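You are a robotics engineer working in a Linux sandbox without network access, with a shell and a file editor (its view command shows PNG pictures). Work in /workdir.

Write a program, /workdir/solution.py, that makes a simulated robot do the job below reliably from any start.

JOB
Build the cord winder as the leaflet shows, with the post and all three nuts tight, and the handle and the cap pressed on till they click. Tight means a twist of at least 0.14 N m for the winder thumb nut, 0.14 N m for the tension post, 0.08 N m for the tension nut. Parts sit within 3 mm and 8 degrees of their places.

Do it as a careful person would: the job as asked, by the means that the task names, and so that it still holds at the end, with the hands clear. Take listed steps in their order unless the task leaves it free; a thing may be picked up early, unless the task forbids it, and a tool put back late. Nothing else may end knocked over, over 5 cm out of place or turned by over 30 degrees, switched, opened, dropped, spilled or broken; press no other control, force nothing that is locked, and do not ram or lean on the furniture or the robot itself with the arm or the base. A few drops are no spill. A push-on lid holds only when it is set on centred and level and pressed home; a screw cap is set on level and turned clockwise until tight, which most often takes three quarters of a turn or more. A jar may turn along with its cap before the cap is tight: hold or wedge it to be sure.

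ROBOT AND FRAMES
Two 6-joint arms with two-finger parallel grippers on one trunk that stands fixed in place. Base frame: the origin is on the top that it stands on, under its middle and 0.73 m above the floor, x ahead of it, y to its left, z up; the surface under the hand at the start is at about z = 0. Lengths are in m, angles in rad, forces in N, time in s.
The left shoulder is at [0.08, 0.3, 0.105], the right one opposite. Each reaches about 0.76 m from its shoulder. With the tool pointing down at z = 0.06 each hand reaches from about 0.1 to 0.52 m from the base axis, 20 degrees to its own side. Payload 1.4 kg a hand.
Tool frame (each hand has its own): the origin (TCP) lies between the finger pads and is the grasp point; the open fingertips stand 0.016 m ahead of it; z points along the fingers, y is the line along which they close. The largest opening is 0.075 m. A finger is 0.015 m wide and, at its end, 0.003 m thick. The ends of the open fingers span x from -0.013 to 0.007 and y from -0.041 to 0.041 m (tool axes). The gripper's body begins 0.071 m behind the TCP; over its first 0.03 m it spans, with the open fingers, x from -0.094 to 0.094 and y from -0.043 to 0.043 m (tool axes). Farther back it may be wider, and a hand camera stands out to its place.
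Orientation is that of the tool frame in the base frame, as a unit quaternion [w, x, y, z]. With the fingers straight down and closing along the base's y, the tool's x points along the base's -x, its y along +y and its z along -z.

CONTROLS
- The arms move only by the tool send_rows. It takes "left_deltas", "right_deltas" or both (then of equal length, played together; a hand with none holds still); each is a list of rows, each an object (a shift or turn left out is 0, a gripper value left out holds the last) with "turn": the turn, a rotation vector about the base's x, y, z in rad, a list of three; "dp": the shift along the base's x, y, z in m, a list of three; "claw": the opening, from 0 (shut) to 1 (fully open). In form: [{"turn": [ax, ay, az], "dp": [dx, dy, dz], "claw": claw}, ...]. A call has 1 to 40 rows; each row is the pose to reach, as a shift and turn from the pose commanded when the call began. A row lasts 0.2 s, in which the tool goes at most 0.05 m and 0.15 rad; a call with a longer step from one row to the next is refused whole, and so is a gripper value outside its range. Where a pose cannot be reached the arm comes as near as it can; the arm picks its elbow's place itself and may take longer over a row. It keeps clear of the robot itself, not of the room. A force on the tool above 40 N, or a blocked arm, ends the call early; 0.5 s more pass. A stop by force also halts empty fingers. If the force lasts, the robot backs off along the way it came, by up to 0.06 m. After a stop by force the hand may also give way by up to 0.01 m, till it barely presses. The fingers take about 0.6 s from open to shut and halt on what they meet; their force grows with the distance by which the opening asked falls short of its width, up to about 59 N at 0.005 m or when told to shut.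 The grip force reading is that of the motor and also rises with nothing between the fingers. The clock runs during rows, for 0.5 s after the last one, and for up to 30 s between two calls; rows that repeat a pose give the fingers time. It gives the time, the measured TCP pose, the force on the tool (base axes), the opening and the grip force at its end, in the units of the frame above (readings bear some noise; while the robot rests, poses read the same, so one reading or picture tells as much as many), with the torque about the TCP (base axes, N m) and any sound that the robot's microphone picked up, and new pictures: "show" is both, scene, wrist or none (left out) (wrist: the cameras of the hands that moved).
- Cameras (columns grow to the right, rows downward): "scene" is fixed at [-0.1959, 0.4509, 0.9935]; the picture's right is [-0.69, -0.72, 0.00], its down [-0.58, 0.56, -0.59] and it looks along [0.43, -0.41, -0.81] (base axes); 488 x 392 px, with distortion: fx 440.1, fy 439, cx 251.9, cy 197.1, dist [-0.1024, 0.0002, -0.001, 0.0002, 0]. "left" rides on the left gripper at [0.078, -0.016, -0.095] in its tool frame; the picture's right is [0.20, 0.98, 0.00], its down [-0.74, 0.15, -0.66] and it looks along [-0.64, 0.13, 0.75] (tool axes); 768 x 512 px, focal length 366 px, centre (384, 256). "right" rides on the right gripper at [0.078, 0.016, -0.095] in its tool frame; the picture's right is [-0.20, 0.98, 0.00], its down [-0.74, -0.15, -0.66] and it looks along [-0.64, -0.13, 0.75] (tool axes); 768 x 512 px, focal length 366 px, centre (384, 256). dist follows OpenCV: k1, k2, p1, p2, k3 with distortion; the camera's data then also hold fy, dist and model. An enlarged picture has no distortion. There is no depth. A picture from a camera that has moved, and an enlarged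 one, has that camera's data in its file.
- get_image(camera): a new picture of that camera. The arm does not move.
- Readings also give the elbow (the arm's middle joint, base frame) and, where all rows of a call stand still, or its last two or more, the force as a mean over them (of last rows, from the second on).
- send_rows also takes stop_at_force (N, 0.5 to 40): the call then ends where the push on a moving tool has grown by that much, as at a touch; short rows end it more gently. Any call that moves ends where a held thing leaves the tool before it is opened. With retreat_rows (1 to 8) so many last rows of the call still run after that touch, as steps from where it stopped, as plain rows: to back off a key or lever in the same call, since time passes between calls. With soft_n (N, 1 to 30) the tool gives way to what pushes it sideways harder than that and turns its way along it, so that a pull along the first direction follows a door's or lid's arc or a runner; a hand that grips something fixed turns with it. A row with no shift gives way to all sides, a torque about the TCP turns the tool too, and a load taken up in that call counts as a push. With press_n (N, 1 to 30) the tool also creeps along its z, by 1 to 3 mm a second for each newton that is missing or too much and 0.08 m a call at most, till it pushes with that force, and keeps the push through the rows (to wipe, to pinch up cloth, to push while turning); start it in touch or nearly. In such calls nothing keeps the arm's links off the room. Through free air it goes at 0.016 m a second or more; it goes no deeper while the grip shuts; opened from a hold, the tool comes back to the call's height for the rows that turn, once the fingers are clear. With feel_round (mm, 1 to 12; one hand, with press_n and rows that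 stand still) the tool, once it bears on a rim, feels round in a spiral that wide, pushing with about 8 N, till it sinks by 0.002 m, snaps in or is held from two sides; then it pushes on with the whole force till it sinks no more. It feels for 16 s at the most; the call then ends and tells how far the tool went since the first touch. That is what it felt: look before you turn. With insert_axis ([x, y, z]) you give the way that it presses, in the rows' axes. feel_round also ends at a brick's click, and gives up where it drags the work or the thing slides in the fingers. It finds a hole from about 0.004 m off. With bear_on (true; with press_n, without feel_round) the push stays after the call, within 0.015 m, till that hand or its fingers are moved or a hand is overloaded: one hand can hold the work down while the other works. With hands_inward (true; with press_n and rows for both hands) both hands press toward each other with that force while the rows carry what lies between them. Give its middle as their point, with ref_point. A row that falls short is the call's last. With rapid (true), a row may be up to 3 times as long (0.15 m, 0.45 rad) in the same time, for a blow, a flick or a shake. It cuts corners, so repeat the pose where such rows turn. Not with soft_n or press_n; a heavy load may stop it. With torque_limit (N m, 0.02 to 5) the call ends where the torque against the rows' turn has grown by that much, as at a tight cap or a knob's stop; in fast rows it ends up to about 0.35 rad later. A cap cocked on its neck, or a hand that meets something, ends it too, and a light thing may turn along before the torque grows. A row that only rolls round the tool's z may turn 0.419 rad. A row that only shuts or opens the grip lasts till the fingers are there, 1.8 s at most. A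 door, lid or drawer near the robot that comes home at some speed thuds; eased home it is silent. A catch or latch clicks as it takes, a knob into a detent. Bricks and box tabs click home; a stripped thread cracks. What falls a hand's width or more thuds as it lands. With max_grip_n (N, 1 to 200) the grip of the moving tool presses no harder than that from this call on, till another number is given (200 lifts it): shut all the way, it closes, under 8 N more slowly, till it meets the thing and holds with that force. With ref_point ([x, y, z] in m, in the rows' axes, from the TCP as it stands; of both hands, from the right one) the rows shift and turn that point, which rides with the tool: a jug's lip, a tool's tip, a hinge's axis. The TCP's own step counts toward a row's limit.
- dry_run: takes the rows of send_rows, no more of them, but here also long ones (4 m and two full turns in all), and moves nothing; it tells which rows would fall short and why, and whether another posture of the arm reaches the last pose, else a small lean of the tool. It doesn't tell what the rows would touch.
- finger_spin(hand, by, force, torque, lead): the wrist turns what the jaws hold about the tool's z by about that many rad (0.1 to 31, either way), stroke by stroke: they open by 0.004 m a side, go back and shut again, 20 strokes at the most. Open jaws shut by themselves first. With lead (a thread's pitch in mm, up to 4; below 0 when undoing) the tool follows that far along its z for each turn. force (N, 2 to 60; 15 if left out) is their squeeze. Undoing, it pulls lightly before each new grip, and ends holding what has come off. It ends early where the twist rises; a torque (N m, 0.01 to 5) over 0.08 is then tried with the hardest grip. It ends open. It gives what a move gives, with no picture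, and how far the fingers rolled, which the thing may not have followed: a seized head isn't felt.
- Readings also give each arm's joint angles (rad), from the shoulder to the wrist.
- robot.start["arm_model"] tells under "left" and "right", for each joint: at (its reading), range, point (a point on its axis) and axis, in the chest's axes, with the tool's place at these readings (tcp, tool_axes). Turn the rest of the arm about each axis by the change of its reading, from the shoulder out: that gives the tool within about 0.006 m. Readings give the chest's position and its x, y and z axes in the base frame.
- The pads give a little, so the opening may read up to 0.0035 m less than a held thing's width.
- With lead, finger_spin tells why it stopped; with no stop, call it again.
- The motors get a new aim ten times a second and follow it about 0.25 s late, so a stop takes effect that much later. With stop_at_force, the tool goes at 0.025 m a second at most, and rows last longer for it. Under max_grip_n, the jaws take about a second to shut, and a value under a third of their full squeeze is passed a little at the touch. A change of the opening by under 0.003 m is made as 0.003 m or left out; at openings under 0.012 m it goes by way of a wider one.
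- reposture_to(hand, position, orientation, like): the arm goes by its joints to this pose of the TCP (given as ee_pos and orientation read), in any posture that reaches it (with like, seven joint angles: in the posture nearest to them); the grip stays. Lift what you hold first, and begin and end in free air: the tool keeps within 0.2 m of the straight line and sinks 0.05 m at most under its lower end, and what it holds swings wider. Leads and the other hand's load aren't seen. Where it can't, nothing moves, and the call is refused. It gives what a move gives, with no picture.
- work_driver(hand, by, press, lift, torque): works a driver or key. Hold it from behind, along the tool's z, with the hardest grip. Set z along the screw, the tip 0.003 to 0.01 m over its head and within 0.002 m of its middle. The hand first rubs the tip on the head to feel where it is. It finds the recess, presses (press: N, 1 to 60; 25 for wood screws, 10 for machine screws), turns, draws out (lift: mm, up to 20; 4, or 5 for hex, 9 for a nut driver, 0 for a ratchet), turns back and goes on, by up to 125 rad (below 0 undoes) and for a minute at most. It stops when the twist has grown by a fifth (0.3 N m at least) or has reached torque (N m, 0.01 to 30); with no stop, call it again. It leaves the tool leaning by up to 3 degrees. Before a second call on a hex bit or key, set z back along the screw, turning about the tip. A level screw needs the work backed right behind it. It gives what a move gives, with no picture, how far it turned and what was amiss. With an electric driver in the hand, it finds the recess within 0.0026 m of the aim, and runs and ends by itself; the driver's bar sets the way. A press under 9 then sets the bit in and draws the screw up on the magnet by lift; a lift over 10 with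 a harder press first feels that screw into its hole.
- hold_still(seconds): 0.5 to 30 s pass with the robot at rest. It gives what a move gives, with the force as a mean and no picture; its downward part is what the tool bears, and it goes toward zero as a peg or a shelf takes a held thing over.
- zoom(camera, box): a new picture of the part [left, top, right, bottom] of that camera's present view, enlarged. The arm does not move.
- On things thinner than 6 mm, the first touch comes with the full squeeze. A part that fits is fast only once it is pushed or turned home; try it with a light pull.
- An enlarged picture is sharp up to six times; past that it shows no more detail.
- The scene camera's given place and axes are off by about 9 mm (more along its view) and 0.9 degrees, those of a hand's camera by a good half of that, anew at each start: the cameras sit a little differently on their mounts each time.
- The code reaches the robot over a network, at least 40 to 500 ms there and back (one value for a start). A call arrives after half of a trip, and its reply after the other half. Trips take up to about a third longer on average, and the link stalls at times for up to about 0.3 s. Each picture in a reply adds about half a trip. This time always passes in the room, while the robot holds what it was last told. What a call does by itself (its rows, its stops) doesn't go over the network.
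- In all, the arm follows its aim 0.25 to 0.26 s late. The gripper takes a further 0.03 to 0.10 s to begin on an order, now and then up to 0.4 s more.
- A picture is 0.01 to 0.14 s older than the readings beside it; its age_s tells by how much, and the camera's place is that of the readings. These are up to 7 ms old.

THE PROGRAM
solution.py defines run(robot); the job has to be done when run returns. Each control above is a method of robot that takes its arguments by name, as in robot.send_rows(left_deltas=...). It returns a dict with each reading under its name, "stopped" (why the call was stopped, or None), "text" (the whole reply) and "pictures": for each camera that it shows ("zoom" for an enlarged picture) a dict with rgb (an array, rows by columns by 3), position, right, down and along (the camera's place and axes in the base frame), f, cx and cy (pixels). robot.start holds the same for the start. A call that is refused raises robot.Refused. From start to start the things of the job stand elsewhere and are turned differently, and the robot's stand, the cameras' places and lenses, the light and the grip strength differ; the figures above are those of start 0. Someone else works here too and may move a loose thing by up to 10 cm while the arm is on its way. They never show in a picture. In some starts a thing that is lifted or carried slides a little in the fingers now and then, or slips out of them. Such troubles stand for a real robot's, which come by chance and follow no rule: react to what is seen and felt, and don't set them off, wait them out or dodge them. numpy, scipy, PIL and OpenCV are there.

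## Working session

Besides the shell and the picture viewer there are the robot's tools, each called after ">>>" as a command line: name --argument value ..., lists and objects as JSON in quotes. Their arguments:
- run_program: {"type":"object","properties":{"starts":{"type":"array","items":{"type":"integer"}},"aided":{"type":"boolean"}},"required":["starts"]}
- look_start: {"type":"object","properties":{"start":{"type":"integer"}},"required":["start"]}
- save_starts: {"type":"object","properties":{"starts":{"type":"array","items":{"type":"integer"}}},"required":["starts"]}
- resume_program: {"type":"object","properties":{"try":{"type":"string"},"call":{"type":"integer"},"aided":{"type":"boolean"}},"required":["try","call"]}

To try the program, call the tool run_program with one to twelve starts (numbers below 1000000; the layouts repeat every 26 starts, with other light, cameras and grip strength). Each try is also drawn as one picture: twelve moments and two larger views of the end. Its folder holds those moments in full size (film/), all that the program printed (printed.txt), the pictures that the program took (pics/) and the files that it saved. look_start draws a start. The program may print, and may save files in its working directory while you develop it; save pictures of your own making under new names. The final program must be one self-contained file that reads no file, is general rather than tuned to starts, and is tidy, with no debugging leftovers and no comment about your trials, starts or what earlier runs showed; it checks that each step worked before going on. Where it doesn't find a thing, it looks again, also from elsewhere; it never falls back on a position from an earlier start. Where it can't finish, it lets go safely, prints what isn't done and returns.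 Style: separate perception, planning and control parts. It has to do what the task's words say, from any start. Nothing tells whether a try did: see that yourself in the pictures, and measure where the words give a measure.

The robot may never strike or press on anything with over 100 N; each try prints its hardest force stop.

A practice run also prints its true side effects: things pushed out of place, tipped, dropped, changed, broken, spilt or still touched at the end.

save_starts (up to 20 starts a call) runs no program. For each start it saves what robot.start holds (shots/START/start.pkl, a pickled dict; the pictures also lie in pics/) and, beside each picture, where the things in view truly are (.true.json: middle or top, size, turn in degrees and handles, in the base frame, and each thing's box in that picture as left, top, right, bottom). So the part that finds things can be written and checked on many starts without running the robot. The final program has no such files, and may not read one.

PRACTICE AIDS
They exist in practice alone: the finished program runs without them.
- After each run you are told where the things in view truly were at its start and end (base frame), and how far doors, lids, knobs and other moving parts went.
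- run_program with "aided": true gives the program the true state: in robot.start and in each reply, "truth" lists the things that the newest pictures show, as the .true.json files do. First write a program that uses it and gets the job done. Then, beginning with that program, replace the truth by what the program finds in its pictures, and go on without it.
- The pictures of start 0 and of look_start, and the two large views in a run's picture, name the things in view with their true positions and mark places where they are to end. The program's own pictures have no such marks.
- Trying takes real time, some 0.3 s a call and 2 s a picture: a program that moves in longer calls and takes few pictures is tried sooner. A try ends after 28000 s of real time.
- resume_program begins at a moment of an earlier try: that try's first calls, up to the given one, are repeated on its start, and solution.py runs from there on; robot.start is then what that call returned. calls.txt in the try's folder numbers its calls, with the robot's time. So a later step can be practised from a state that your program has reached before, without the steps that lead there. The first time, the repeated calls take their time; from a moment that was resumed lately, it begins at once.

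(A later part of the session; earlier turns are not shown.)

View /tmp/last.png

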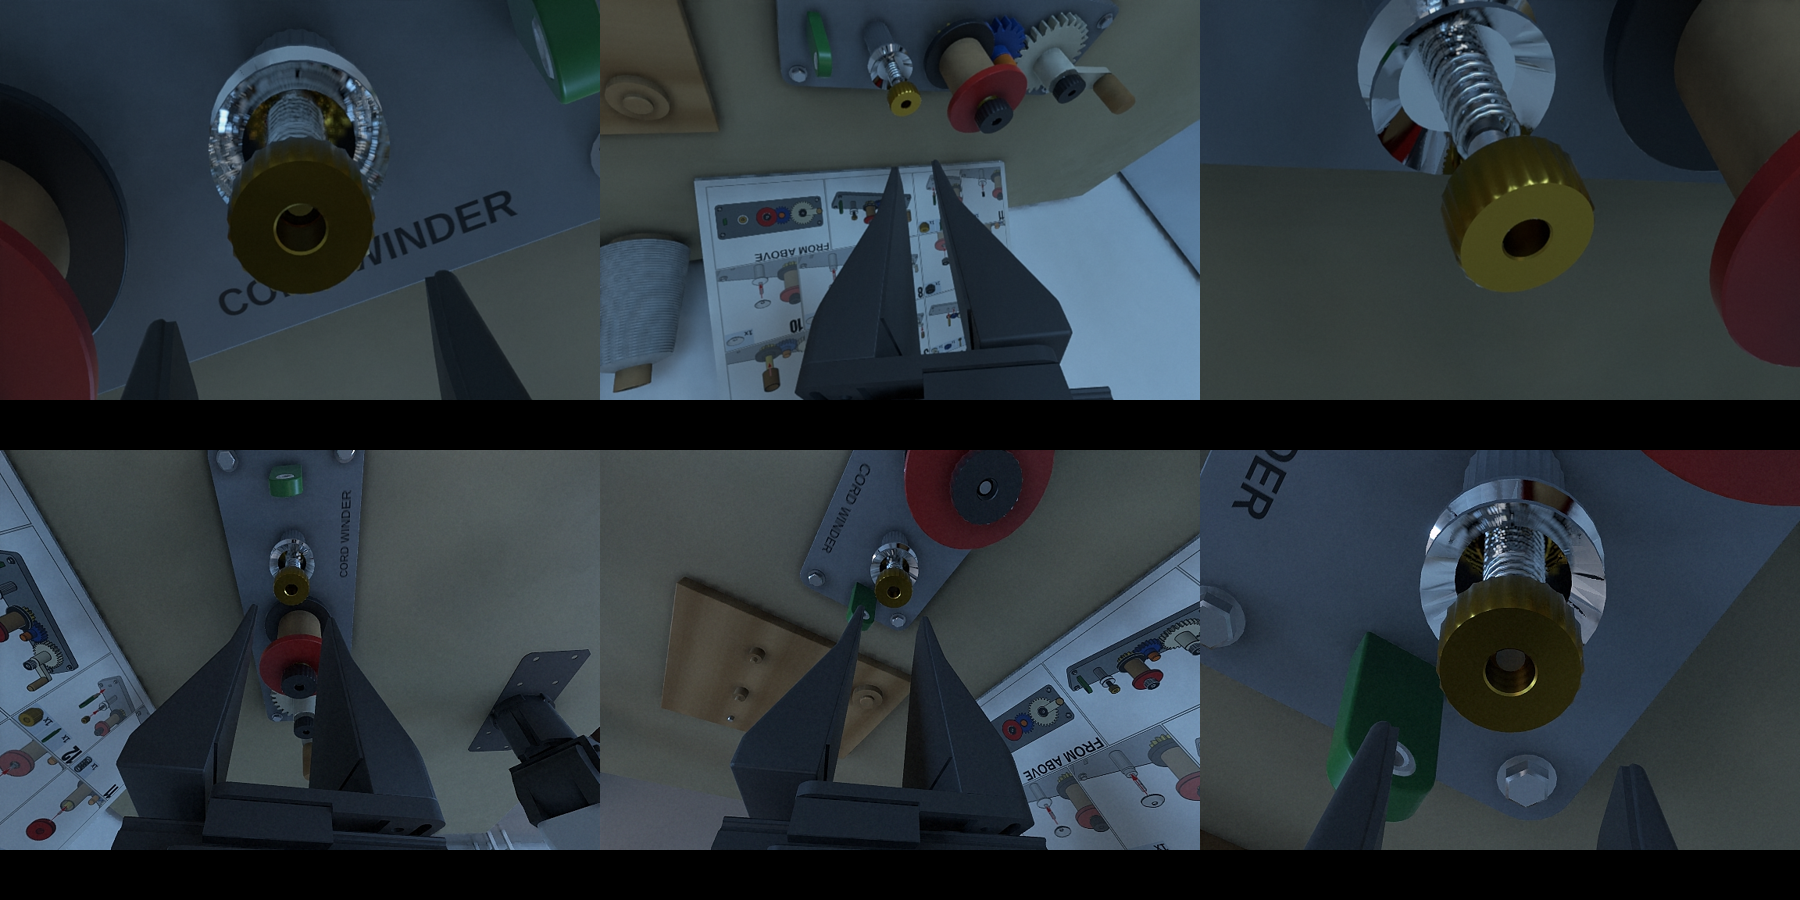

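>>> run_program --starts '[412,413,414,415,416,417,418,419,420,421,422,423]'

```text
start 412: the program ran to its end; ended at 1983 s after 1078 calls; force stops 0; side effects: none; picture: runs/045_start412/film.png
truly, at the start (base frame, m): crank wheel middle [0.093, 0.092, 0.031], turned -167.0 degrees; idler gear middle [0.242, 0.055, 0.01], turned -134.0 degrees; reel pinion middle [0.269, 0.17, 0.035], turned 38.0 degrees; drive flange middle [0.491, -0.197, 0.006], turned -41.0 degrees; reel core middle [0.243, -0.285, 0.022], turned -78.0 degrees; top flange middle [0.242, -0.403, 0.006], turned 146.0 degrees; tension disc middle [0.497, -0.32, 0.02], turned -46.0 degrees; tension disc middle [0.542, -0.367, 0.023], turned -46.0 degrees; tension spring middle [0.453, -0.438, 0.007], turned -28.0 degrees; cord guide middle [0.668, -0.33, 0.041], turned -46.0 degrees; winder thumb nut middle [0.538, -0.534, 0.007], turned 7.0 degrees; idler cap middle [-0.067, -0.033, 0.006], turned 41.0 degrees; winder thumb nut middle [0.443, -0.287, 0.012], turned -136.0 degrees; tension post middle [0.288, -0.138, 0.023], turned 22.0 degrees; tension nut middle [0.638, -0.489, 0.007], turned 7.0 degrees; winder parts board middle [0.563, -0.329, 0.013], turned -46.0 degrees
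truly, at the end (base frame, m): crank wheel middle [0.278, -0.096, 0.047], turned -40.0 degrees; idler gear middle [0.329, -0.145, 0.026], turned 31.0 degrees; reel pinion middle [0.357, -0.174, 0.051], turned -11.0 degrees; drive flange middle [0.357, -0.174, 0.036], turned 107.0 degrees; reel core middle [0.358, -0.174, 0.058], turned 146.0 degrees; top flange middle [0.358, -0.174, 0.08], turned 23.0 degrees; tension disc middle [0.402, -0.217, 0.049], turned 94.0 degrees; tension disc middle [0.401, -0.217, 0.054], turned 114.0 degrees; tension spring middle [0.402, -0.218, 0.059], turned -6.0 degrees; cord guide middle [0.433, -0.249, 0.031], turned -45.0 degrees; winder thumb nut middle [0.286, -0.103, 0.062], turned 98.0 degrees; idler cap middle [0.329, -0.145, 0.042], turned -1.0 degrees; crank handle middle [0.248, -0.071, 0.072], turned 146.0 degrees; winder thumb nut middle [0.358, -0.174, 0.094], turned 115.0 degrees; tension post middle [0.402, -0.218, 0.041], turned -84.0 degrees; tension nut middle [0.402, -0.218, 0.073], turned 30.0 degrees
Trying again, as the fingers met something over the crank handle
The cord winder is built.

start 413: the program ran to its end; ended at 2006 s after 1110 calls; force stops 0; side effects: none; picture: runs/045_start413/film.png
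truly, at the start (base frame, m): crank wheel middle [0.233, 0.147, 0.031], turned -179.0 degrees; idler gear middle [-0.001, 0.193, 0.01], turned 62.0 degrees; reel pinion middle [0.087, -0.096, 0.035], turned -92.0 degrees; drive flange middle [0.456, -0.078, 0.006], turned 129.0 degrees; reel core middle [0.24, -0.199, 0.022], turned 90.0 degrees; top flange middle [0.655, -0.434, 0.006], turned 105.0 degrees; tension disc middle [0.51, -0.258, 0.02], turned -45.0 degrees; tension disc middle [0.556, -0.304, 0.023], turned -45.0 degrees; tension spring middle [0.588, -0.392, 0.007], turned -125.0 degrees; cord guide middle [0.682, -0.267, 0.041], turned -45.0 degrees; winder thumb nut middle [0.393, -0.145, 0.021], turned 59.0 degrees; idler cap middle [0.314, 0.051, 0.006], turned -156.0 degrees; crank handle middle [0.102, -0.012, 0.009], turned 81.0 degrees; winder thumb nut middle [0.483, -0.136, 0.007], turned -56.0 degrees; tension post middle [0.576, -0.244, 0.021], turned -25.0 degrees; tension nut middle [0.711, -0.16, 0.007], turned -1.0 degrees
truly, at the end (base frame, m): crank wheel middle [0.276, -0.033, 0.047], turned 5.0 degrees; idler gear middle [0.329, -0.074, 0.026], turned -69.0 degrees; reel pinion middle [0.358, -0.103, 0.051], turned 158.0 degrees; drive flange middle [0.358, -0.102, 0.036], turned -141.0 degrees; reel core middle [0.357, -0.102, 0.058], turned 169.0 degrees; top flange middle [0.358, -0.102, 0.08], turned 150.0 degrees; tension disc middle [0.402, -0.147, 0.049], turned -17.0 degrees; tension disc middle [0.402, -0.147, 0.054], turned -16.0 degrees; tension spring middle [0.401, -0.148, 0.059], turned -56.0 degrees; cord guide middle [0.433, -0.178, 0.031], turned -44.0 degrees; winder thumb nut middle [0.358, -0.103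, 0.094], turned -20.0 degrees; idler cap middle [0.329, -0.075, 0.042], turned 173.0 degrees; crank handle middle [0.237, -0.036, 0.072], turned 178.0 degrees; winder thumb nut middle [0.286, -0.032, 0.062], turned 34.0 degrees; tension post middle [0.402, -0.147, 0.041], turned -78.0 degrees; tension nut middle [0.402, -0.147, 0.073], turned -17.0 degrees
Trying again, as the crank wheel is not where it was
The cord winder is built.

start 414: the program ran to its end; ended at 1991 s after 1111 calls; force stops 0; side effects: none; picture: runs/045_start414/film.png
truly, at the start (base frame, m): crank wheel middle [0.122, 0.119, 0.031], turned 163.0 degrees; idler gear middle [-0.032, 0.121, 0.01], turned -20.0 degrees; reel pinion middle [0.175, 0.002, 0.035], turned 66.0 degrees; drive flange middle [0.293, -0.146, 0.006], turned -31.0 degrees; reel core middle [0.371, -0.011, 0.022], turned 132.0 degrees; top flange middle [0.463, -0.064, 0.006], turned -166.0 degrees; tension disc middle [0.541, -0.302, 0.02], turned -37.0 degrees; tension disc middle [0.593, -0.341, 0.023], turned -37.0 degrees; tension spring middle [0.508, -0.183, 0.007], turned -178.0 degrees; cord guide middle [0.712, -0.286, 0.041], turned -37.0 degrees; winder thumb nut middle [0.541, -0.469, 0.007], turned 64.0 degrees; idler cap middle [0.044, -0.142, 0.006], turned -113.0 degrees; crank handle middle [0.243, 0.085, 0.009], turned -95.0 degrees; winder thumb nut middle [0.477, -0.429, 0.007], turned 93.0 degrees; tension post middle [0.423, -0.177, 0.023], turned 51.0 degrees; tension nut middle [0.527, -0.122, 0.007], turned -57.0 degrees
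truly, at the end (base frame, m): crank wheel middle [0.278, -0.025, 0.047], turned -39.0 degrees; idler gear middle [0.329, -0.074, 0.026], turned -6.0 degrees; reel pinion middle [0.357, -0.103, 0.051], turned 23.0 degrees; drive flange middle [0.357, -0.102, 0.036], turned -98.0 degrees; reel core middle [0.357, -0.103, 0.058], turned 118.0 degrees; top flange middle [0.357, -0.103, 0.08], turned -169.0 degrees; tension disc middle [0.402, -0.147, 0.049], turned 136.0 degrees; tension disc middle [0.402, -0.147, 0.054], turned -1.0 degrees; tension spring middle [0.402, -0.147, 0.059], turned -17.0 degrees; cord guide middle [0.432, -0.178, 0.031], turned 135.0 degrees; winder thumb nut middle [0.286, -0.032, 0.062], turned 139.0 degrees; idler cap middle [0.329, -0.075, 0.042], turned -8.0 degrees; crank handle middle [0.248, -0.001, 0.072], turned 57.0 degrees; winder thumb nut middle [0.358, -0.103, 0.094], turned 147.0 degrees; tension post middle [0.402, -0.147, 0.041], turned -76.0 degrees; tension nut middle [0.402, -0.147, 0.073], turned -60.0 degrees
The cord winder is built.

start 415: the program ran to its end; ended at 2328 s after 960 calls; force stops 0; side effects: none; picture: runs/045_start415/film.png
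truly, at the start (base frame, m): crank wheel middle [0.163, 0.072, 0.031], turned 118.0 degrees; idler gear middle [0.3, 0.288, 0.01], turned 86.0 degrees; reel pinion middle [0.228, -0.131, 0.035], turned -4.0 degrees; drive flange middle [0.361, -0.32, 0.006], turned -139.0 degrees; reel core middle [0.237, -0.224, 0.022], turned -78.0 degrees; top flange middle [0.4, -0.114, 0.02], turned 10.0 degrees; tension disc middle [0.494, -0.276, 0.02], turned -45.0 degrees; tension disc middle [0.54, -0.322, 0.023], turned -45.0 degrees; cord guide middle [0.666, -0.284, 0.041], turned -45.0 degrees; winder thumb nut middle [0.301, -0.052, 0.021], turned 158.0 degrees; idler cap middle [0.343, 0.021, 0.006], turned -116.0 degrees; crank handle middle [0.227, 0.149, 0.009], turned 76.0 degrees; winder thumb nut middle [0.558, -0.144, 0.011], turned -64.0 degrees; tension post middle [0.667, -0.168, 0.009], turned 173.0 degrees; tension nut middle [0.714, -0.415, 0.007], turned 160.0 degrees; winder parts board middle [0.56, -0.285, 0.013], turned -45.0 degrees
truly, at the end (base frame, m): crank wheel middle [0.279, -0.024, 0.047], turned -45.0 degrees; idler gear middle [0.329, -0.074, 0.026], turned 54.0 degrees; reel pinion middle [0.357, -0.103, 0.051], turned 45.0 degrees; drive flange middle [0.358, -0.104, 0.036], turned 102.0 degrees; reel core middle [0.357, -0.104, 0.058], turned -2.0 degrees; top flange middle [0.357, -0.104, 0.08], turned -33.0 degrees; tension disc middle [0.494, -0.276, 0.02], turned -45.0 degrees; tension disc middle [0.54, -0.322, 0.023], turned -45.0 degrees; cord guide middle [0.383, -0.382, 0.009], turned 150.0 degrees; winder thumb nut middle [0.286, -0.032, 0.062], turned -31.0 degrees; idler cap middle [0.329, -0.075, 0.042], turned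 83.0 degrees; crank handle middle [0.251, 0.003, 0.072], turned 158.0 degrees; winder thumb nut middle [0.358, -0.103, 0.094], turned 134.0 degrees; tension post middle [0.766, -0.25, 0.009], turned 102.0 degrees; tension nut middle [0.714, -0.415, 0.007], turned 160.0 degrees; cord winder leaflet middle [0.512, 0.097, 0.133], turned -47.0 degrees
Trying again, as the tension post cannot be taken as it lies
Trying again, as the tension post cannot be taken as it lies
Trying again, as the tension post cannot be taken as it lies
Trying again, as the tension post cannot be taken as it lies
Trying again, as the tension post cannot be taken as it lies
Trying again, as the tension post cannot be taken as it lies
Trying again, as the tension post cannot be taken as it lies
Trying again, as the tension post cannot be taken as it lies
Trying again, as the tension post cannot be taken as it lies
Trying again, as the tension post cannot be taken as it lies
Trying again, as the tension post cannot be taken as it lies
Trying again, as the tension post cannot be taken as it lies
Trying again, as the tension post cannot be taken as it lies
Trying again, as the tension post cannot be taken as it lies
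Trying again, as the tension post cannot be taken as it lies
Trying again, as the tension post cannot be taken as it lies
Trying again, as the tension post cannot be taken as it lies
Trying again, as the tension post cannot be taken as it lies
Not done: tension post, lower tension disc, upper tension disc, tension spring, cord guide, tension nut

start 416: the program ran to its end; ended at 2215 s after 983 calls; force stops 0; side effects: none; picture: runs/045_start416/film.png
truly, at the start (base frame, m): crank wheel middle [0.36, 0.375, 0.031], turned 93.0 degrees; idler gear middle [0.113, 0.041, 0.01], turned -129.0 degrees; reel pinion middle [0.378, -0.035, 0.035], turned 163.0 degrees; drive flange middle [0.37, -0.268, 0.006], turned -70.0 degrees; top flange middle [0.295, -0.6, 0.006], turned 131.0 degrees; tension disc middle [0.254, -0.345, 0.02], turned -90.0 degrees; tension disc middle [0.254, -0.41, 0.023], turned -90.0 degrees; cord guide middle [0.37, -0.472, 0.041], turned -90.0 degrees; idler cap middle [0.297, 0.078, 0.006], turned -105.0 degrees; crank handle middle [0.137, 0.191, 0.009], turned -176.0 degrees; winder thumb nut middle [0.432, -0.392, 0.007], turned 179.0 degrees; tension nut middle [0.19, -0.183, 0.007], turned 134.0 degrees; winder parts board middle [0.295, -0.398, 0.013], turned -90.0 degrees; cord winder leaflet middle [0.541, -0.149, 0.133], turned -86.0 degrees; cord cone middle [0.6, -0.43, 0.083], turned -90.0 degrees; cord cone middle [0.59, -0.545, 0.083], turned -90.0 degrees
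truly, at the end (base frame, m): crank wheel middle [0.278, -0.015, 0.047], turned -82.0 degrees; idler gear middle [0.28, -0.086, 0.026], turned 35.0 degrees; reel pinion middle [0.28, -0.126, 0.051], turned -167.0 degrees; drive flange middle [0.28, -0.126, 0.036], turned 71.0 degrees; reel core middle [0.28, -0.126, 0.058], turned 141.0 degrees; top flange middle [0.28, -0.126, 0.08], turned 114.0 degrees; tension disc middle [0.28, -0.188, 0.049], turned 164.0 degrees; tension disc middle [0.28, -0.188, 0.054], turned -16.0 degrees; tension spring middle [0.28, -0.188, 0.059], turned 55.0 degrees; cord guide middle [0.28, -0.232, 0.031], turned -90.0 degrees; winder thumb nut middle [0.28, -0.126, 0.094], turned -38.0 degrees; idler cap middle [0.28, -0.085, 0.042], turned -112.0 degrees; crank handle middle [0.273, 0.024, 0.072], turned 124.0 degrees; winder thumb nut middle [0.28, -0.025, 0.062], turned -179.0 degrees; tension post middle [0.28, -0.188, 0.041], turned -168.0 degrees; tension nut middle [0.28, -0.188, 0.073], turned -16.0 degrees
The cord winder is built.

start 417: the program ran to its end; ended at 1938 s after 1037 calls; force stops 0; side effects: none; picture: runs/045_start417/film.png
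truly, at the start (base frame, m): crank wheel middle [0.102, -0.07, 0.031], turned 89.0 degrees; idler gear middle [0.333, 0.093, 0.01], turned 161.0 degrees; reel pinion middle [0.206, -0.173, 0.035], turned -104.0 degrees; drive flange middle [0.312, 0.058, 0.013], turned -89.0 degrees; reel core middle [0.57, -0.46, 0.022], turned -1.0 degrees; top flange middle [0.346, -0.311, 0.006], turned 0.0 degrees; tension disc middle [0.494, -0.276, 0.02], turned -45.0 degrees; tension disc middle [0.54, -0.322, 0.023], turned -45.0 degrees; tension spring middle [0.564, -0.107, 0.007], turned 134.0 degrees; cord guide middle [0.666, -0.284, 0.041], turned -45.0 degrees; winder thumb nut middle [0.442, -0.408, 0.007], turned 175.0 degrees; idler cap middle [0.155, 0.051, 0.006], turned -141.0 degrees; crank handle middle [0.188, 0.127, 0.009], turned -146.0 degrees; tension post middle [0.695, -0.231, 0.009], turned -49.0 degrees; tension nut middle [0.679, -0.129, 0.007], turned -86.0 degrees; winder parts board middle [0.56, -0.285, 0.013], turned -45.0 degrees
truly, at the end (base frame, m): crank wheel middle [0.278, -0.026, 0.047], turned -37.0 degrees; idler gear middle [0.329, -0.074, 0.026], turned 81.0 degrees; reel pinion middle [0.357, -0.103, 0.051], turned 179.0 degrees; drive flange middle [0.357, -0.103, 0.036], turned -4.0 degrees; reel core middle [0.357, -0.103, 0.058], turned 47.0 degrees; top flange middle [0.357, -0.103, 0.08], turned 47.0 degrees; tension disc middle [0.401, -0.147, 0.049], turned -16.0 degrees; tension disc middle [0.402, -0.147, 0.054], turned -3.0 degrees; tension spring middle [0.401, -0.147, 0.059], turned 148.0 degrees; cord guide middle [0.433, -0.178, 0.031], turned -45.0 degrees; winder thumb nut middle [0.358, -0.103, 0.094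], turned 9.0 degrees; idler cap middle [0.329, -0.075, 0.042], turned -176.0 degrees; crank handle middle [0.247, -0.002, 0.072], turned 105.0 degrees; winder thumb nut middle [0.286, -0.032, 0.062], turned 30.0 degrees; tension post middle [0.402, -0.147, 0.041], turned -161.0 degrees; tension nut middle [0.402, -0.147, 0.073], turned -57.0 degrees
The cord winder is built.

start 418: the program ran to its end; ended at 2060 s after 1079 calls; force stops 0; side effects: none; picture: runs/045_start418/film.png
truly, at the start (base frame, m): crank wheel middle [0.219, -0.128, 0.031], turned 126.0 degrees; idler gear middle [0.153, 0.041, 0.01], turned 90.0 degrees; drive flange middle [0.316, -0.272, 0.006], turned -110.0 degrees; reel core middle [0.31, -0.174, 0.022], turned -77.0 degrees; top flange middle [0.357, -0.512, 0.006], turned 11.0 degrees; tension disc middle [0.494, -0.276, 0.02], turned -45.0 degrees; tension disc middle [0.54, -0.322, 0.023], turned -45.0 degrees; tension spring middle [0.41, -0.155, 0.021], turned -19.0 degrees; cord guide middle [0.666, -0.284, 0.041], turned -45.0 degrees; winder thumb nut middle [0.617, -0.454, 0.007], turned -46.0 degrees; idler cap middle [0.1, -0.005, 0.006], turned -77.0 degrees; crank handle middle [0.085, -0.071, 0.009], turned -133.0 degrees; winder thumb nut middle [0.348, -0.332, 0.007], turned -28.0 degrees; tension post middle [0.714, -0.215, 0.009], turned -142.0 degrees; tension nut middle [0.532, -0.515, 0.007], turned 51.0 degrees; winder parts board middle [0.56, -0.285, 0.013], turned -45.0 degrees
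truly, at the end (base frame, m): crank wheel middle [0.279, -0.024, 0.047], turned -46.0 degrees; idler gear middle [0.329, -0.075, 0.026], turned 20.0 degrees; reel pinion middle [0.357, -0.103, 0.051], turned -48.0 degrees; drive flange middle [0.358, -0.103, 0.036], turned -48.0 degrees; reel core middle [0.358, -0.103, 0.058], turned -35.0 degrees; top flange middle [0.357, -0.103, 0.08], turned 132.0 degrees; tension disc middle [0.402, -0.147, 0.049], turned -16.0 degrees; tension disc middle [0.402, -0.147, 0.054], turned -16.0 degrees; tension spring middle [0.401, -0.148, 0.059], turned -34.0 degrees; cord guide middle [0.433, -0.178, 0.031], turned -45.0 degrees; winder thumb nut middle [0.286, -0.032, 0.062], turned 22.0 degrees; idler cap middle [0.329, -0.075, 0.042], turned 10.0 degrees; crank handle middle [0.252, 0.004, 0.072], turned 92.0 degrees; winder thumb nut middle [0.358, -0.103, 0.094], turned -27.0 degrees; tension post middle [0.402, -0.147, 0.041], turned -118.0 degrees; tension nut middle [0.402, -0.147, 0.073], turned 109.0 degrees
Trying again, as the idler gear does not go down
Trying again, as the crank handle is not where it was
The cord winder is built.

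start 419: the program ran to its end; ended at 2110 s after 989 calls; force stops 0; side effects: none; picture: runs/045_start419/film.png
truly, at the start (base frame, m): crank wheel middle [0.103, 0.128, 0.031], turned 107.0 degrees; idler gear middle [0.173, -0.13, 0.01], turned 106.0 degrees; reel pinion middle [0.295, -0.032, 0.035], turned 18.0 degrees; drive flange middle [0.293, -0.38, 0.006], turned 142.0 degrees; reel core middle [0.504, -0.306, 0.022], turned 123.0 degrees; top flange middle [0.412, -0.577, 0.006], turned 71.0 degrees; tension disc middle [0.494, -0.418, 0.02], turned -45.0 degrees; tension disc middle [0.54, -0.464, 0.023], turned -45.0 degrees; cord guide middle [0.666, -0.426, 0.041], turned -45.0 degrees; winder thumb nut middle [0.168, -0.294, 0.007], turned -103.0 degrees; crank handle middle [0.16, -0.224, 0.009], turned -92.0 degrees; winder thumb nut middle [0.305, -0.3, 0.007], turned -148.0 degrees; tension post middle [0.454, -0.434, 0.021], turned -2.0 degrees; tension nut middle [0.635, -0.274, 0.007], turned 155.0 degrees; cord winder leaflet middle [0.528, -0.032, 0.133], turned -45.0 degrees; winder parts board middle [0.56, -0.426, 0.013], turned -45.0 degrees
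truly, at the end (base frame, m): crank wheel middle [0.279, -0.166, 0.047], turned -44.0 degrees; idler gear middle [0.329, -0.216, 0.026], turned -145.0 degrees; reel pinion middle [0.358, -0.245, 0.051], turned -16.0 degrees; drive flange middle [0.358, -0.245, 0.036], turned -135.0 degrees; reel core middle [0.357, -0.244, 0.058], turned 138.0 degrees; top flange middle [0.358, -0.244, 0.08], turned 118.0 degrees; tension disc middle [0.401, -0.288, 0.049], turned 117.0 degrees; tension disc middle [0.401, -0.288, 0.054], turned -15.0 degrees; tension spring middle [0.401, -0.288, 0.059], turned -173.0 degrees; cord guide middle [0.432, -0.32, 0.031], turned 135.0 degrees; winder thumb nut middle [0.286, -0.173, 0.062], turned 165.0 degrees; idler cap middle [0.329, -0.216, 0.042], turned 98.0 degrees; crank handle middle [0.251, -0.139, 0.072], turned 160.0 degrees; winder thumb nut middle [0.358, -0.245, 0.094], turned -50.0 degrees; tension post middle [0.402, -0.288, 0.041], turned -107.0 degrees; tension nut middle [0.402, -0.288, 0.073], turned 156.0 degrees
Trying again, as the idler gear is not where it was
The cord winder is built.

start 420: the program ran to its end; ended at 2100 s after 918 calls; force stops 0; side effects: none; picture: runs/045_start420/film.png
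truly, at the start (base frame, m): crank wheel middle [0.252, 0.383, 0.031], turned 65.0 degrees; idler gear middle [0.439, 0.475, 0.01], turned 138.0 degrees; reel pinion middle [0.137, 0.162, 0.035], turned -167.0 degrees; drive flange middle [0.25, 0.145, 0.021], turned 152.0 degrees; reel core middle [0.128, 0.082, 0.022], turned 178.0 degrees; top flange middle [0.257, -0.285, 0.006], turned 102.0 degrees; tension disc middle [0.254, -0.095, 0.02], turned -90.0 degrees; tension disc middle [0.254, -0.16, 0.023], turned -90.0 degrees; tension spring middle [0.424, -0.102, 0.007], turned 77.0 degrees; cord guide middle [0.37, -0.222, 0.041], turned -90.0 degrees; winder thumb nut middle [0.409, -0.021, 0.007], turned -179.0 degrees; idler cap middle [0.194, 0.22, 0.006], turned 131.0 degrees; crank handle middle [0.346, 0.441, 0.009], turned -169.0 degrees; winder thumb nut middle [0.111, -0.004, 0.007], turned -37.0 degrees; tension post middle [0.124, -0.228, 0.009], turned -87.0 degrees; tension nut middle [0.121, -0.179, 0.007], turned 168.0 degrees
truly, at the end (base frame, m): crank wheel middle [0.28, 0.235, 0.047], turned -92.0 degrees; idler gear middle [0.28, 0.165, 0.026], turned -80.0 degrees; drive flange middle [0.279, 0.125, 0.036], turned 153.0 degrees; reel core middle [0.279, 0.125, 0.058], turned 133.0 degrees; top flange middle [0.28, 0.124, 0.08], turned -43.0 degrees; tension disc middle [0.254, -0.095, 0.02], turned -90.0 degrees; tension disc middle [0.254, -0.16, 0.023], turned -90.0 degrees; tension spring middle [0.424, -0.102, 0.007], turned 77.0 degrees; cord guide middle [0.37, -0.222, 0.041], turned -90.0 degrees; winder thumb nut middle [0.28, 0.124, 0.094], turned -175.0 degrees; crank handle middle [0.282, 0.275, 0.072], turned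 -118.0 degrees; winder thumb nut middle [0.28, 0.225, 0.062], turned 56.0 degrees; tension post middle [0.131, -0.28, 0.009], turned 2.0 degrees; tension nut middle [0.133, 0.013, 0.007], turned 14.0 degrees; winder parts board middle [0.295, -0.148, 0.013], turned -90.0 degrees; cord winder leaflet middle [0.545, 0.158, 0.133], turned -87.0 degrees
Trying again, as the left arm was stopped: out of reach
Trying again, as the left arm was stopped: out of reach
Trying again, as the left arm was stopped: out of reach
Trying again, as the left arm was stopped: out of reach
Trying again, as the left arm was stopped: out of reach
Trying again, as the left arm was stopped: out of reach
Trying again, as the left arm was stopped: out of reach
Trying again, as the left arm was stopped: out of reach
Trying again, as the left arm was stopped: out of reach
Trying again, as the tension post cannot be taken as it lies
Trying again, as the tension post cannot be taken as it lies
Trying again, as the tension post cannot be taken as it lies
Trying again, as the tension post cannot be taken as it lies
Trying again, as the tension post cannot be taken as it lies
Trying again, as the tension post cannot be taken as it lies
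Trying again, as the tension post cannot be taken as it lies
Trying again, as the tension post cannot be taken as it lies
Trying again, as the tension post cannot be taken as it lies
Not done: tension post, lower tension disc, upper tension disc, tension spring, cord guide, tension nut

start 421: the program ran to its end; ended at 1981 s after 1079 calls; force stops 0; side effects: none; picture: runs/045_start421/film.png
truly, at the start (base frame, m): crank wheel middle [0.508, 0.08, 0.031], turned -153.0 degrees; idler gear middle [0.093, -0.112, 0.01], turned -144.0 degrees; reel pinion middle [0.225, -0.123, 0.035], turned 146.0 degrees; drive flange middle [0.418, -0.695, 0.006], turned -14.0 degrees; reel core middle [0.5, -0.67, 0.022], turned 164.0 degrees; top flange middle [0.406, -0.446, 0.014], turned -125.0 degrees; tension disc middle [0.304, -0.495, 0.02], turned -90.0 degrees; tension disc middle [0.304, -0.56, 0.023], turned -90.0 degrees; cord guide middle [0.42, -0.622, 0.041], turned -90.0 degrees; winder thumb nut middle [0.41, -0.53, 0.019], turned 37.0 degrees; idler cap middle [0.189, 0.04, 0.006], turned -4.0 degrees; crank handle middle [0.291, -0.033, 0.009], turned 56.0 degrees; winder thumb nut middle [0.244, -0.493, 0.019], turned -133.0 degrees; tension post middle [0.326, -0.312, 0.023], turned 105.0 degrees; tension nut middle [0.338, -0.679, 0.007], turned -118.0 degrees; winder parts board middle [0.345, -0.548, 0.013], turned -90.0 degrees
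truly, at the end (base frame, m): crank wheel middle [0.333, -0.165, 0.047], turned -108.0 degrees; idler gear middle [0.33, -0.236, 0.026], turned -37.0 degrees; reel pinion middle [0.33, -0.276, 0.051], turned 45.0 degrees; drive flange middle [0.33, -0.276, 0.036], turned -15.0 degrees; reel core middle [0.33, -0.276, 0.058], turned 150.0 degrees; top flange middle [0.33, -0.275, 0.08], turned 159.0 degrees; tension disc middle [0.33, -0.338, 0.049], turned 105.0 degrees; tension disc middle [0.33, -0.338, 0.054], turned -3.0 degrees; tension spring middle [0.33, -0.339, 0.059], turned -159.0 degrees; cord guide middle [0.33, -0.382, 0.031], turned -90.0 degrees; winder thumb nut middle [0.33, -0.175, 0.062], turned -56.0 degrees; idler cap middle [0.33, -0.235, 0.042], turned 135.0 degrees; crank handle middle [0.345, -0.128, 0.072], turned 152.0 degrees; winder thumb nut middle [0.33, -0.276, 0.094], turned -34.0 degrees; tension post middle [0.33, -0.338, 0.041], turned -113.0 degrees; tension nut middle [0.33, -0.338, 0.073], turned -75.0 degrees
Trying again, as the fingers did not close on the tension post
Trying again, as the right arm was stopped: out of reach
The cord winder is built.

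start 422: the program ran to its end; ended at 5468 s after 2415 calls; force stops 0; side effects: none; picture: runs/045_start422/film.png
truly, at the start (base frame, m): crank wheel middle [0.058, 0.137, 0.031], turned 179.0 degrees; idler gear middle [0.163, 0.036, 0.01], turned 123.0 degrees; reel pinion middle [0.25, 0.203, 0.035], turned -5.0 degrees; drive flange middle [0.435, -0.124, 0.02], turned -148.0 degrees; reel core middle [0.396, -0.04, 0.022], turned -11.0 degrees; top flange middle [0.641, -0.484, 0.006], turned -5.0 degrees; tension disc middle [0.494, -0.276, 0.02], turned -45.0 degrees; tension disc middle [0.54, -0.322, 0.023], turned -45.0 degrees; cord guide middle [0.666, -0.284, 0.041], turned -45.0 degrees; winder thumb nut middle [0.54, -0.474, 0.007], turned 80.0 degrees; idler cap middle [0.231, 0.104, 0.006], turned -1.0 degrees; crank handle middle [0.233, -0.066, 0.009], turned 154.0 degrees; winder thumb nut middle [0.689, -0.359, 0.007], turned -27.0 degrees; tension post middle [0.4, -0.251, 0.009], turned -157.0 degrees; tension nut middle [0.178, -0.191, 0.007], turned -156.0 degrees; winder parts board middle [0.56, -0.285, 0.013], turned -45.0 degrees
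truly, at the end (base frame, m): crank wheel middle [0.279, -0.025, 0.047], turned -42.0 degrees; idler gear middle [0.329, -0.074, 0.026], turned -75.0 degrees; reel pinion middle [0.358, -0.103, 0.051], turned -42.0 degrees; drive flange middle [0.358, -0.103, 0.036], turned -102.0 degrees; reel core middle [0.357, -0.103, 0.058], turned -38.0 degrees; top flange middle [0.358, -0.103, 0.08], turned 42.0 degrees; tension disc middle [0.402, -0.147, 0.049], turned -16.0 degrees; tension disc middle [0.402, -0.147, 0.054], turned 134.0 degrees; tension spring middle [0.409, -0.145, 0.062], turned 13.0 degrees; cord guide middle [0.665, -0.284, 0.041], turned -45.0 degrees; winder thumb nut middle [0.358, -0.103, 0.094], turned 2.0 degrees; idler cap middle [0.329, -0.075, 0.042], turned -30.0 degrees; crank handle middle [0.249, 0.001, 0.072], turned -179.0 degrees; winder thumb nut middle [0.286, -0.032, 0.062], turned 0.0 degrees; tension post middle [0.402, -0.147, 0.041], turned -94.0 degrees; tension nut middle [0.178, -0.191, 0.007], turned -156.0 degrees
Trying again, as the tension spring cannot be found
Trying again, as the fingers did not close on the tension spring
Trying again, as the tension spring cannot be found
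Trying again, as the fingers did not close on the tension spring
Trying again, as the tension spring cannot be found
Trying again, as the tension spring cannot be found
Trying again, as the tension spring cannot be found
Trying again, as the tension spring cannot be found
Trying again, as the tension spring cannot be found
Trying again, as the tension spring cannot be found
Trying again, as the right arm was stopped: out of reach
Trying again, as the tension spring cannot be found
Trying again, as the tension spring cannot be found
Trying again, as the tension spring cannot be found
Trying again, as the tension spring cannot be found
Trying again, as the tension spring cannot be found
Trying again, as the tension spring cannot be found
Not done: tension spring, cord guide, tension nut

start 423: the program ran to its end; ended at 1919 s after 1096 calls; force stops 0; side effects: none; picture: runs/045_start423/film.png
truly, at the start (base frame, m): crank wheel middle [0.446, -0.05, 0.031], turned -137.0 degrees; idler gear middle [0.161, 0.059, 0.01], turned -82.0 degrees; reel pinion middle [0.314, 0.075, 0.035], turned 172.0 degrees; drive flange middle [0.523, -0.459, 0.006], turned -98.0 degrees; reel core middle [0.569, -0.177, 0.022], turned 73.0 degrees; top flange middle [0.395, -0.249, 0.006], turned 95.0 degrees; tension disc middle [0.527, -0.292, 0.02], turned -53.0 degrees; tension disc middle [0.566, -0.344, 0.023], turned -53.0 degrees; tension spring middle [0.38, -0.327, 0.007], turned 138.0 degrees; cord guide middle [0.696, -0.323, 0.041], turned -53.0 degrees; winder thumb nut middle [0.491, -0.116, 0.007], turned 173.0 degrees; idler cap middle [0.266, 0.103, 0.006], turned -155.0 degrees; crank handle middle [0.119, 0.122, 0.009], turned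 -63.0 degrees; winder thumb nut middle [0.34, -0.299, 0.007], turned 158.0 degrees; tension post middle [0.391, -0.128, 0.023], turned 27.0 degrees; tension nut middle [0.266, -0.15, 0.007], turned -62.0 degrees
truly, at the end (base frame, m): crank wheel middle [0.278, -0.025, 0.047], turned -39.0 degrees; idler gear middle [0.329, -0.074, 0.026], turned 82.0 degrees; reel pinion middle [0.357, -0.103, 0.051], turned 176.0 degrees; drive flange middle [0.358, -0.103, 0.036], turned 172.0 degrees; reel core middle [0.357, -0.103, 0.058], turned -36.0 degrees; top flange middle [0.357, -0.103, 0.08], turned 111.0 degrees; tension disc middle [0.402, -0.147, 0.049], turned 122.0 degrees; tension disc middle [0.402, -0.147, 0.054], turned -18.0 degrees; tension spring middle [0.402, -0.147, 0.059], turned 155.0 degrees; cord guide middle [0.433, -0.178, 0.031], turned -45.0 degrees; winder thumb nut middle [0.358, -0.103, 0.094], turned -64.0 degrees; idler cap middle [0.329, -0.075, 0.042], turned 23.0 degrees; crank handle middle [0.248, -0.001, 0.072], turned -174.0 degrees; winder thumb nut middle [0.286, -0.032, 0.062], turned -155.0 degrees; tension post middle [0.402, -0.147, 0.041], turned -81.0 degrees; tension nut middle [0.402, -0.147, 0.073], turned -77.0 degrees
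The cord winder is built.
```

```bash
cd /workdir && wc -l src/*.py && grep -n -E "^\s*(def|class) " src/[g-z]*.py | awk -F: '{printf "%s:%s:%s\n",$1,$2,$3}' | sed 's/src\///; s/\.py//; s/    def /./; s/(self, /(/; s/(self)/()/' | cut -c1-110; ls exp tools
```

```text
   261 src/a_geometry.py
   193 src/b_mesh.py
   209 src/c_models.py
   214 src/d_picture.py
   206 src/e_calibration.py
   387 src/f_finding.py
   222 src/f_scanning.py
   550 src/g_planning.py
   232 src/h_control.py
   183 src/i_rig.py
   245 src/i_survey.py
   317 src/j_skills.py
   434 src/k_job.py
  3653 total
g_planning:11:class Room
g_planning:16:.__init__(things=())
g_planning:19:.without(*things)
g_planning:22:.of_shape(*meshes)
g_planning:25:.put(mesh, *poses)
g_planning:29:.gaps(centres, radii, horizon)
g_planning:41:.gaps_of(spheres)
g_planning:45:.clearance(spheres)
g_planning:49:.gap_when_off(hand, spheres, leeway)
g_planning:54:.fills(part)
g_planning:62:def placed_spheres(poses, spheres)
g_planning:67:def backed_off(hand, lift, draw=0.0)
g_planning:72:class Body
g_planning:81:.__init__(arm, room, gap, load=None)
g_planning:85:.spheres_at(links, hand)
g_planning:89:.gaps(q)
g_planning:98:.clearance(q)
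g_planning:101:.leeways(q)
g_planning:105:.reaches(q)
g_planning:108:.reaches_beyond(hand, leeway)
g_planning:113:.approach_cost(hands, lift, draw=0.0, needed=0.0)
g_planning:130:.distances(these, those)
g_planning:133:.between(a, b)
g_planning:136:.shaft(q)
g_planning:145:.stopovers(shaft, count)
g_planning:154:.route(start, goal, thorough=True)
g_planning:161:.connect(shafts, wanted, count)
g_planning:166:    .is_clear(q)
g_planning:171:    .is_open(a, b)
g_planning:190:class Grasp
g_planning:196:.__init__(kind, hand, width, cost=0.0)
g_planning:200:.lean()
g_planning:205:.span()
g_planning:210:.load()
g_planning:214:.key()
g_planning:220:.centred(cls, hand)
g_planning:226:.closed(hand=None)
g_planning:231:def closing_directions(part, waist, awkward)
g_planning:245:def grasps_of(part, ground=0.0, awkward=False)
g_planning:272:def room_below(part, grasp, gap, ground)
g_planning:279:class Taking
g_planning:284:.__init__(arm, grasp, gap, cost, press=0.0)
g_planning:288:def takings_of(arm, room, part, grasps, leeway=0.0)
g_planning:314:def shove_along(arm, room, part, ground, way, on_top, leeway)
g_planning:336:class Goal
g_planning:339:.__init__(poses, costs, lift, most_lean=65 * DEG)
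g_planning:342:.best(arm, room, grasp, needed=0.0)
g_planning:357:def strains_at(arms, spots)
g_planning:362:def ways_to_ease(room, arms, part)
g_planning:374:def free_spots(room, ground, arms, part, count=8)
g_planning:391:class Layover
g_planning:396:.__init__(part, spots, shaky=False)
g_planning:403:.is_shaky(rest)
g_planning:407:.settled(kind, T)
g_planning:413:.look_ahead(rooms, goal_for)
g_planning:430:.goal_for(grasp)
g_planning:447:.toppling_for(grasp)
g_planning:455:def plan_transfer(rooms, takings, goal_for)
g_planning:470:def plan_fetching(rooms, part, takings, goal_for, spots)
g_planning:484:def random_postures(arm, count=28000)
g_planning:492:def sharpness(view, q, points)
g_planning:504:def viewing_postures(body, start, point, radius, avoid=(), axis=None)
g_planning:529:def screwing_arcs(body, hand, axis, needed)
g_planning:538:def arc_nearest(arcs, least=40 * DEG)
g_planning:543:def first_reachable(body, start, postures)
h_control:7:class Trouble(Exception)
h_control:11:class OutOfSight(Trouble)
h_control:19:class Arm
h_control:25:.__init__(robot, model)
h_control:32:.drag(q)
h_control:38:.gap()
h_control:42:.force()
h_control:46:.hand()
h_control:49:.read(reply, path=())
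h_control:60:.twist()
h_control:64:.lose_track()
h_control:68:.reposture(q)
h_control:78:.command(aims, path=(), claw=None, **options)
h_control:104:.halt(reply, trail)
h_control:115:.follow(path, press=0.0, **options)
h_control:125:.move(waypoints, speed=1.0, **options)
h_control:136:.line(start, goal, pace)
h_control:142:.passable(path)
h_control:146:.glide(goal, pace=15 * MM, press=0.0)
h_control:152:.withdraw(lift, draw=0.0)
h_control:162:.touch_down(T, point, expected, most)
h_control:171:.settle(T, point)
h_control:179:.wound(q, point, wrench)
h_control:183:.exert(point, force=(0, 0, 0), moment=(0, 0, 0))
h_control:187:.relax()
h_control:191:.circle(hand, axis, start, end, press=0.0)
h_control:196:.trim(point, target, tolerance, tries=6)
h_control:208:.set_gap(gap)
h_control:211:.grip(force)
h_control:214:.view()
h_control:218:.enlarged(view, point, radius)
h_control:228:def eased(rows)
i_rig:7:class Rig
i_rig:16:.__init__(robot)
i_rig:26:.sided(arm, q)
i_rig:29:.nearest(point)
i_rig:32:.room_of(arm)
i_rig:36:.body(arm, gap=0.0, load=None, without=())
i_rig:39:.use(arm)
i_rig:44:.park(arm)
i_rig:55:.travel(arm, q, gap=None, load=None, without=())
i_rig:62:.look(arm)
i_rig:67:.listen()
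i_rig:71:.clicked()
i_rig:75:.first_views(arm, yaw)
i_rig:86:.get_bearings()
i_rig:116:.put_leaflet(stand)
i_rig:120:.calibrate(arm, mark, count)
i_rig:141:.study_board()
i_rig:148:.look_at(point, radius, avoid=(), axis=None)
i_rig:150:    .remoteness(arm)
i_rig:163:.sight_marks(view)
i_rig:169:.height_doubt(view, point)
i_rig:174:.misplacement(view, load=())
i_survey:3:class Survey
i_survey:8:.__init__(rig, stand, views)
i_survey:17:.loose(kind=None)
i_survey:21:.missing()
i_survey:25:.surplus(kind)
i_survey:29:.weed_out(kinds)
i_survey:35:.forget(part)
i_survey:42:.lost_near(kind, point)
i_survey:46:.seek_board(views)
i_survey:52:.chart(scan)
i_survey:62:.notice(arm, view)
i_survey:84:.identify(arm, scan, blob)
i_survey:106:.recurs(part, scan)
i_survey:116:.is_new(part)
i_survey:122:.admit(part)
i_survey:129:.may_hold_part(points)
i_survey:135:.outlooks(arm)
i_survey:144:.interest(near)
i_survey:152:.look_about(outlooks, interest)
i_survey:166:.solve_riddle(kinds, visited)
i_survey:168:    .beside(point, riddles)
i_survey:186:.search(kinds, near=None, views=30)
i_survey:201:.track_down()
i_survey:208:.question(part)
i_survey:218:.inspect(part)
j_skills:7:class Hold
j_skills:10:.__init__(rig, arm, part, grasp)
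j_skills:16:.take(cls, rig, part, taking)
j_skills:31:.shove(cls, rig, part, taking, way)
j_skills:41:.reach_for(cls, rig, part, taking)
j_skills:69:.hover(rig, arm, part, taking)
j_skills:75:.come_down(arm, part, grasp)
j_skills:84:.close(cls, rig, arm, part, grasp)
j_skills:94:.pose()
j_skills:98:.foot()
j_skills:102:.is_held()
j_skills:105:.look()
j_skills:118:.carry_over(goal)
j_skills:128:.glide(T, pace=15 * MM)
j_skills:131:.release()
j_skills:135:.let_go(lift, T=None)
j_skills:143:.set_down(goal)
j_skills:150:.topple(goal)
j_skills:156:.lower()
j_skills:162:.gauge(view, T)
j_skills:172:.has_tipped()
j_skills:178:.height_over(T)
j_skills:182:.poise(T)
j_skills:192:.can_be_at(T)
j_skills:198:.line_up(T, wanted, period)
j_skills:206:.lead_through(seat, gate, tooth=0.0, stride=MM)
j_skills:228:.press_home()
j_skills:240:class Screwing
j_skills:243:.__init__(hold, seat, twist)
j_skills:248:.arc_of(hand)
j_skills:251:.run()
j_skills:282:.angle_of(hand, near)
j_skills:286:.start_thread()
j_skills:295:.stroke(hand, start, end, force=1.5)
j_skills:307:.tighten(hand, start, end)
k_job:7:class Step
k_job:16:.__init__(name, kind, x, z, gates, tooth=0, keyed=False, twist=0.0, snaps=False, flipped=False, end=-
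k_job:40:class Handling
k_job:43:.__init__(rig, survey)
k_job:47:.rooms(part)
k_job:50:.leeway(part)
k_job:54:.takings(part, awkward=False)
k_job:62:.take(part, taking)
k_job:71:.spots(part)
k_job:75:.find(kind, upright=1.0)
k_job:91:.plan(part, goal_for)
k_job:99:.fetch(step, goal_for)
k_job:118:.turn_over(disc)
k_job:129:.make_room(part, goal_for)
k_job:141:.clear_for(planner, neighbours)
k_job:152:.set_aside(part)
k_job:166:.plan_shove(part, suffices)
k_job:181:.shove(part, suffices)
k_job:191:.put_away(hold)
k_job:202:class Job
k_job:205:.__init__(robot)
k_job:211:.take_stock()
k_job:222:.persist(action, tries)
k_job:235:.recover()
k_job:257:.clear_plate()
k_job:267:.build()
k_job:276:.rest()
k_job:281:.finish()
k_job:287:.built_in(kind)
k_job:290:.seat_of(step)
k_job:293:.goal_of(step, grasp)
k_job:301:.mount(step, part)
k_job:308:.advance(step)
k_job:333:.sight_seat(step, arm, view, load=())
k_job:348:.put_on(step)
k_job:369:.retake(step, height)
k_job:383:.check_for_lost(step)
k_job:395:.check(step)
k_job:429:def run(robot)
exp:
common.py
disc.py
drag.py
dry.py
dry2.py
dry3.py
e2.py
e3.py
e4.py
e5.py
e6.py
e7.py
e8.py
e9.py
full.py
probe.py
raw.py
survey_only.py

tools:
L.sh
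__pycache__
an2.py
an5.py
bench.py
board0.py
build.py
calib0.py
calls.py
chk4.py
crops.py
data.py
dev.py
drift.py
ed.py
fake.py
fingers0.py
fingers1.py
fingers2.py
fric.py
fstat.py
gates.py
ghosts.py
hdr.py
helix0.py
helix1.py
keys.py
kin0.py
mont.py
moved.py
oor.py
ov.py
parts0.py
parts1.py
pfit.py
pics.py
plate0.py
plate1.py
plot.py
resid.py
rp.py
s0.py
s1.py
s2.py
s3.py
s4.py
s5.py
s6.py
screw.py
seen.py
self0.py
self1.py
self2.py
self3.py
self4.py
shapes.py
sheets.py
stiff.py
surv.py
sync.py
t1.py
t10.py
t11.py
t12.py
t13.py
t14.py
t15.py
t16.py
t17.py
t18.py
t19.py
t2.py
t20.py
t21.py
t22.py
t23.py
t3.py
t30.py
t31.py
t32.py
t4.py
t5.py
t6.py
t7.py
t8.py
t9.py
top.py
track.py
useexp.sh
views0.py
viz.py
wrapper.py
```

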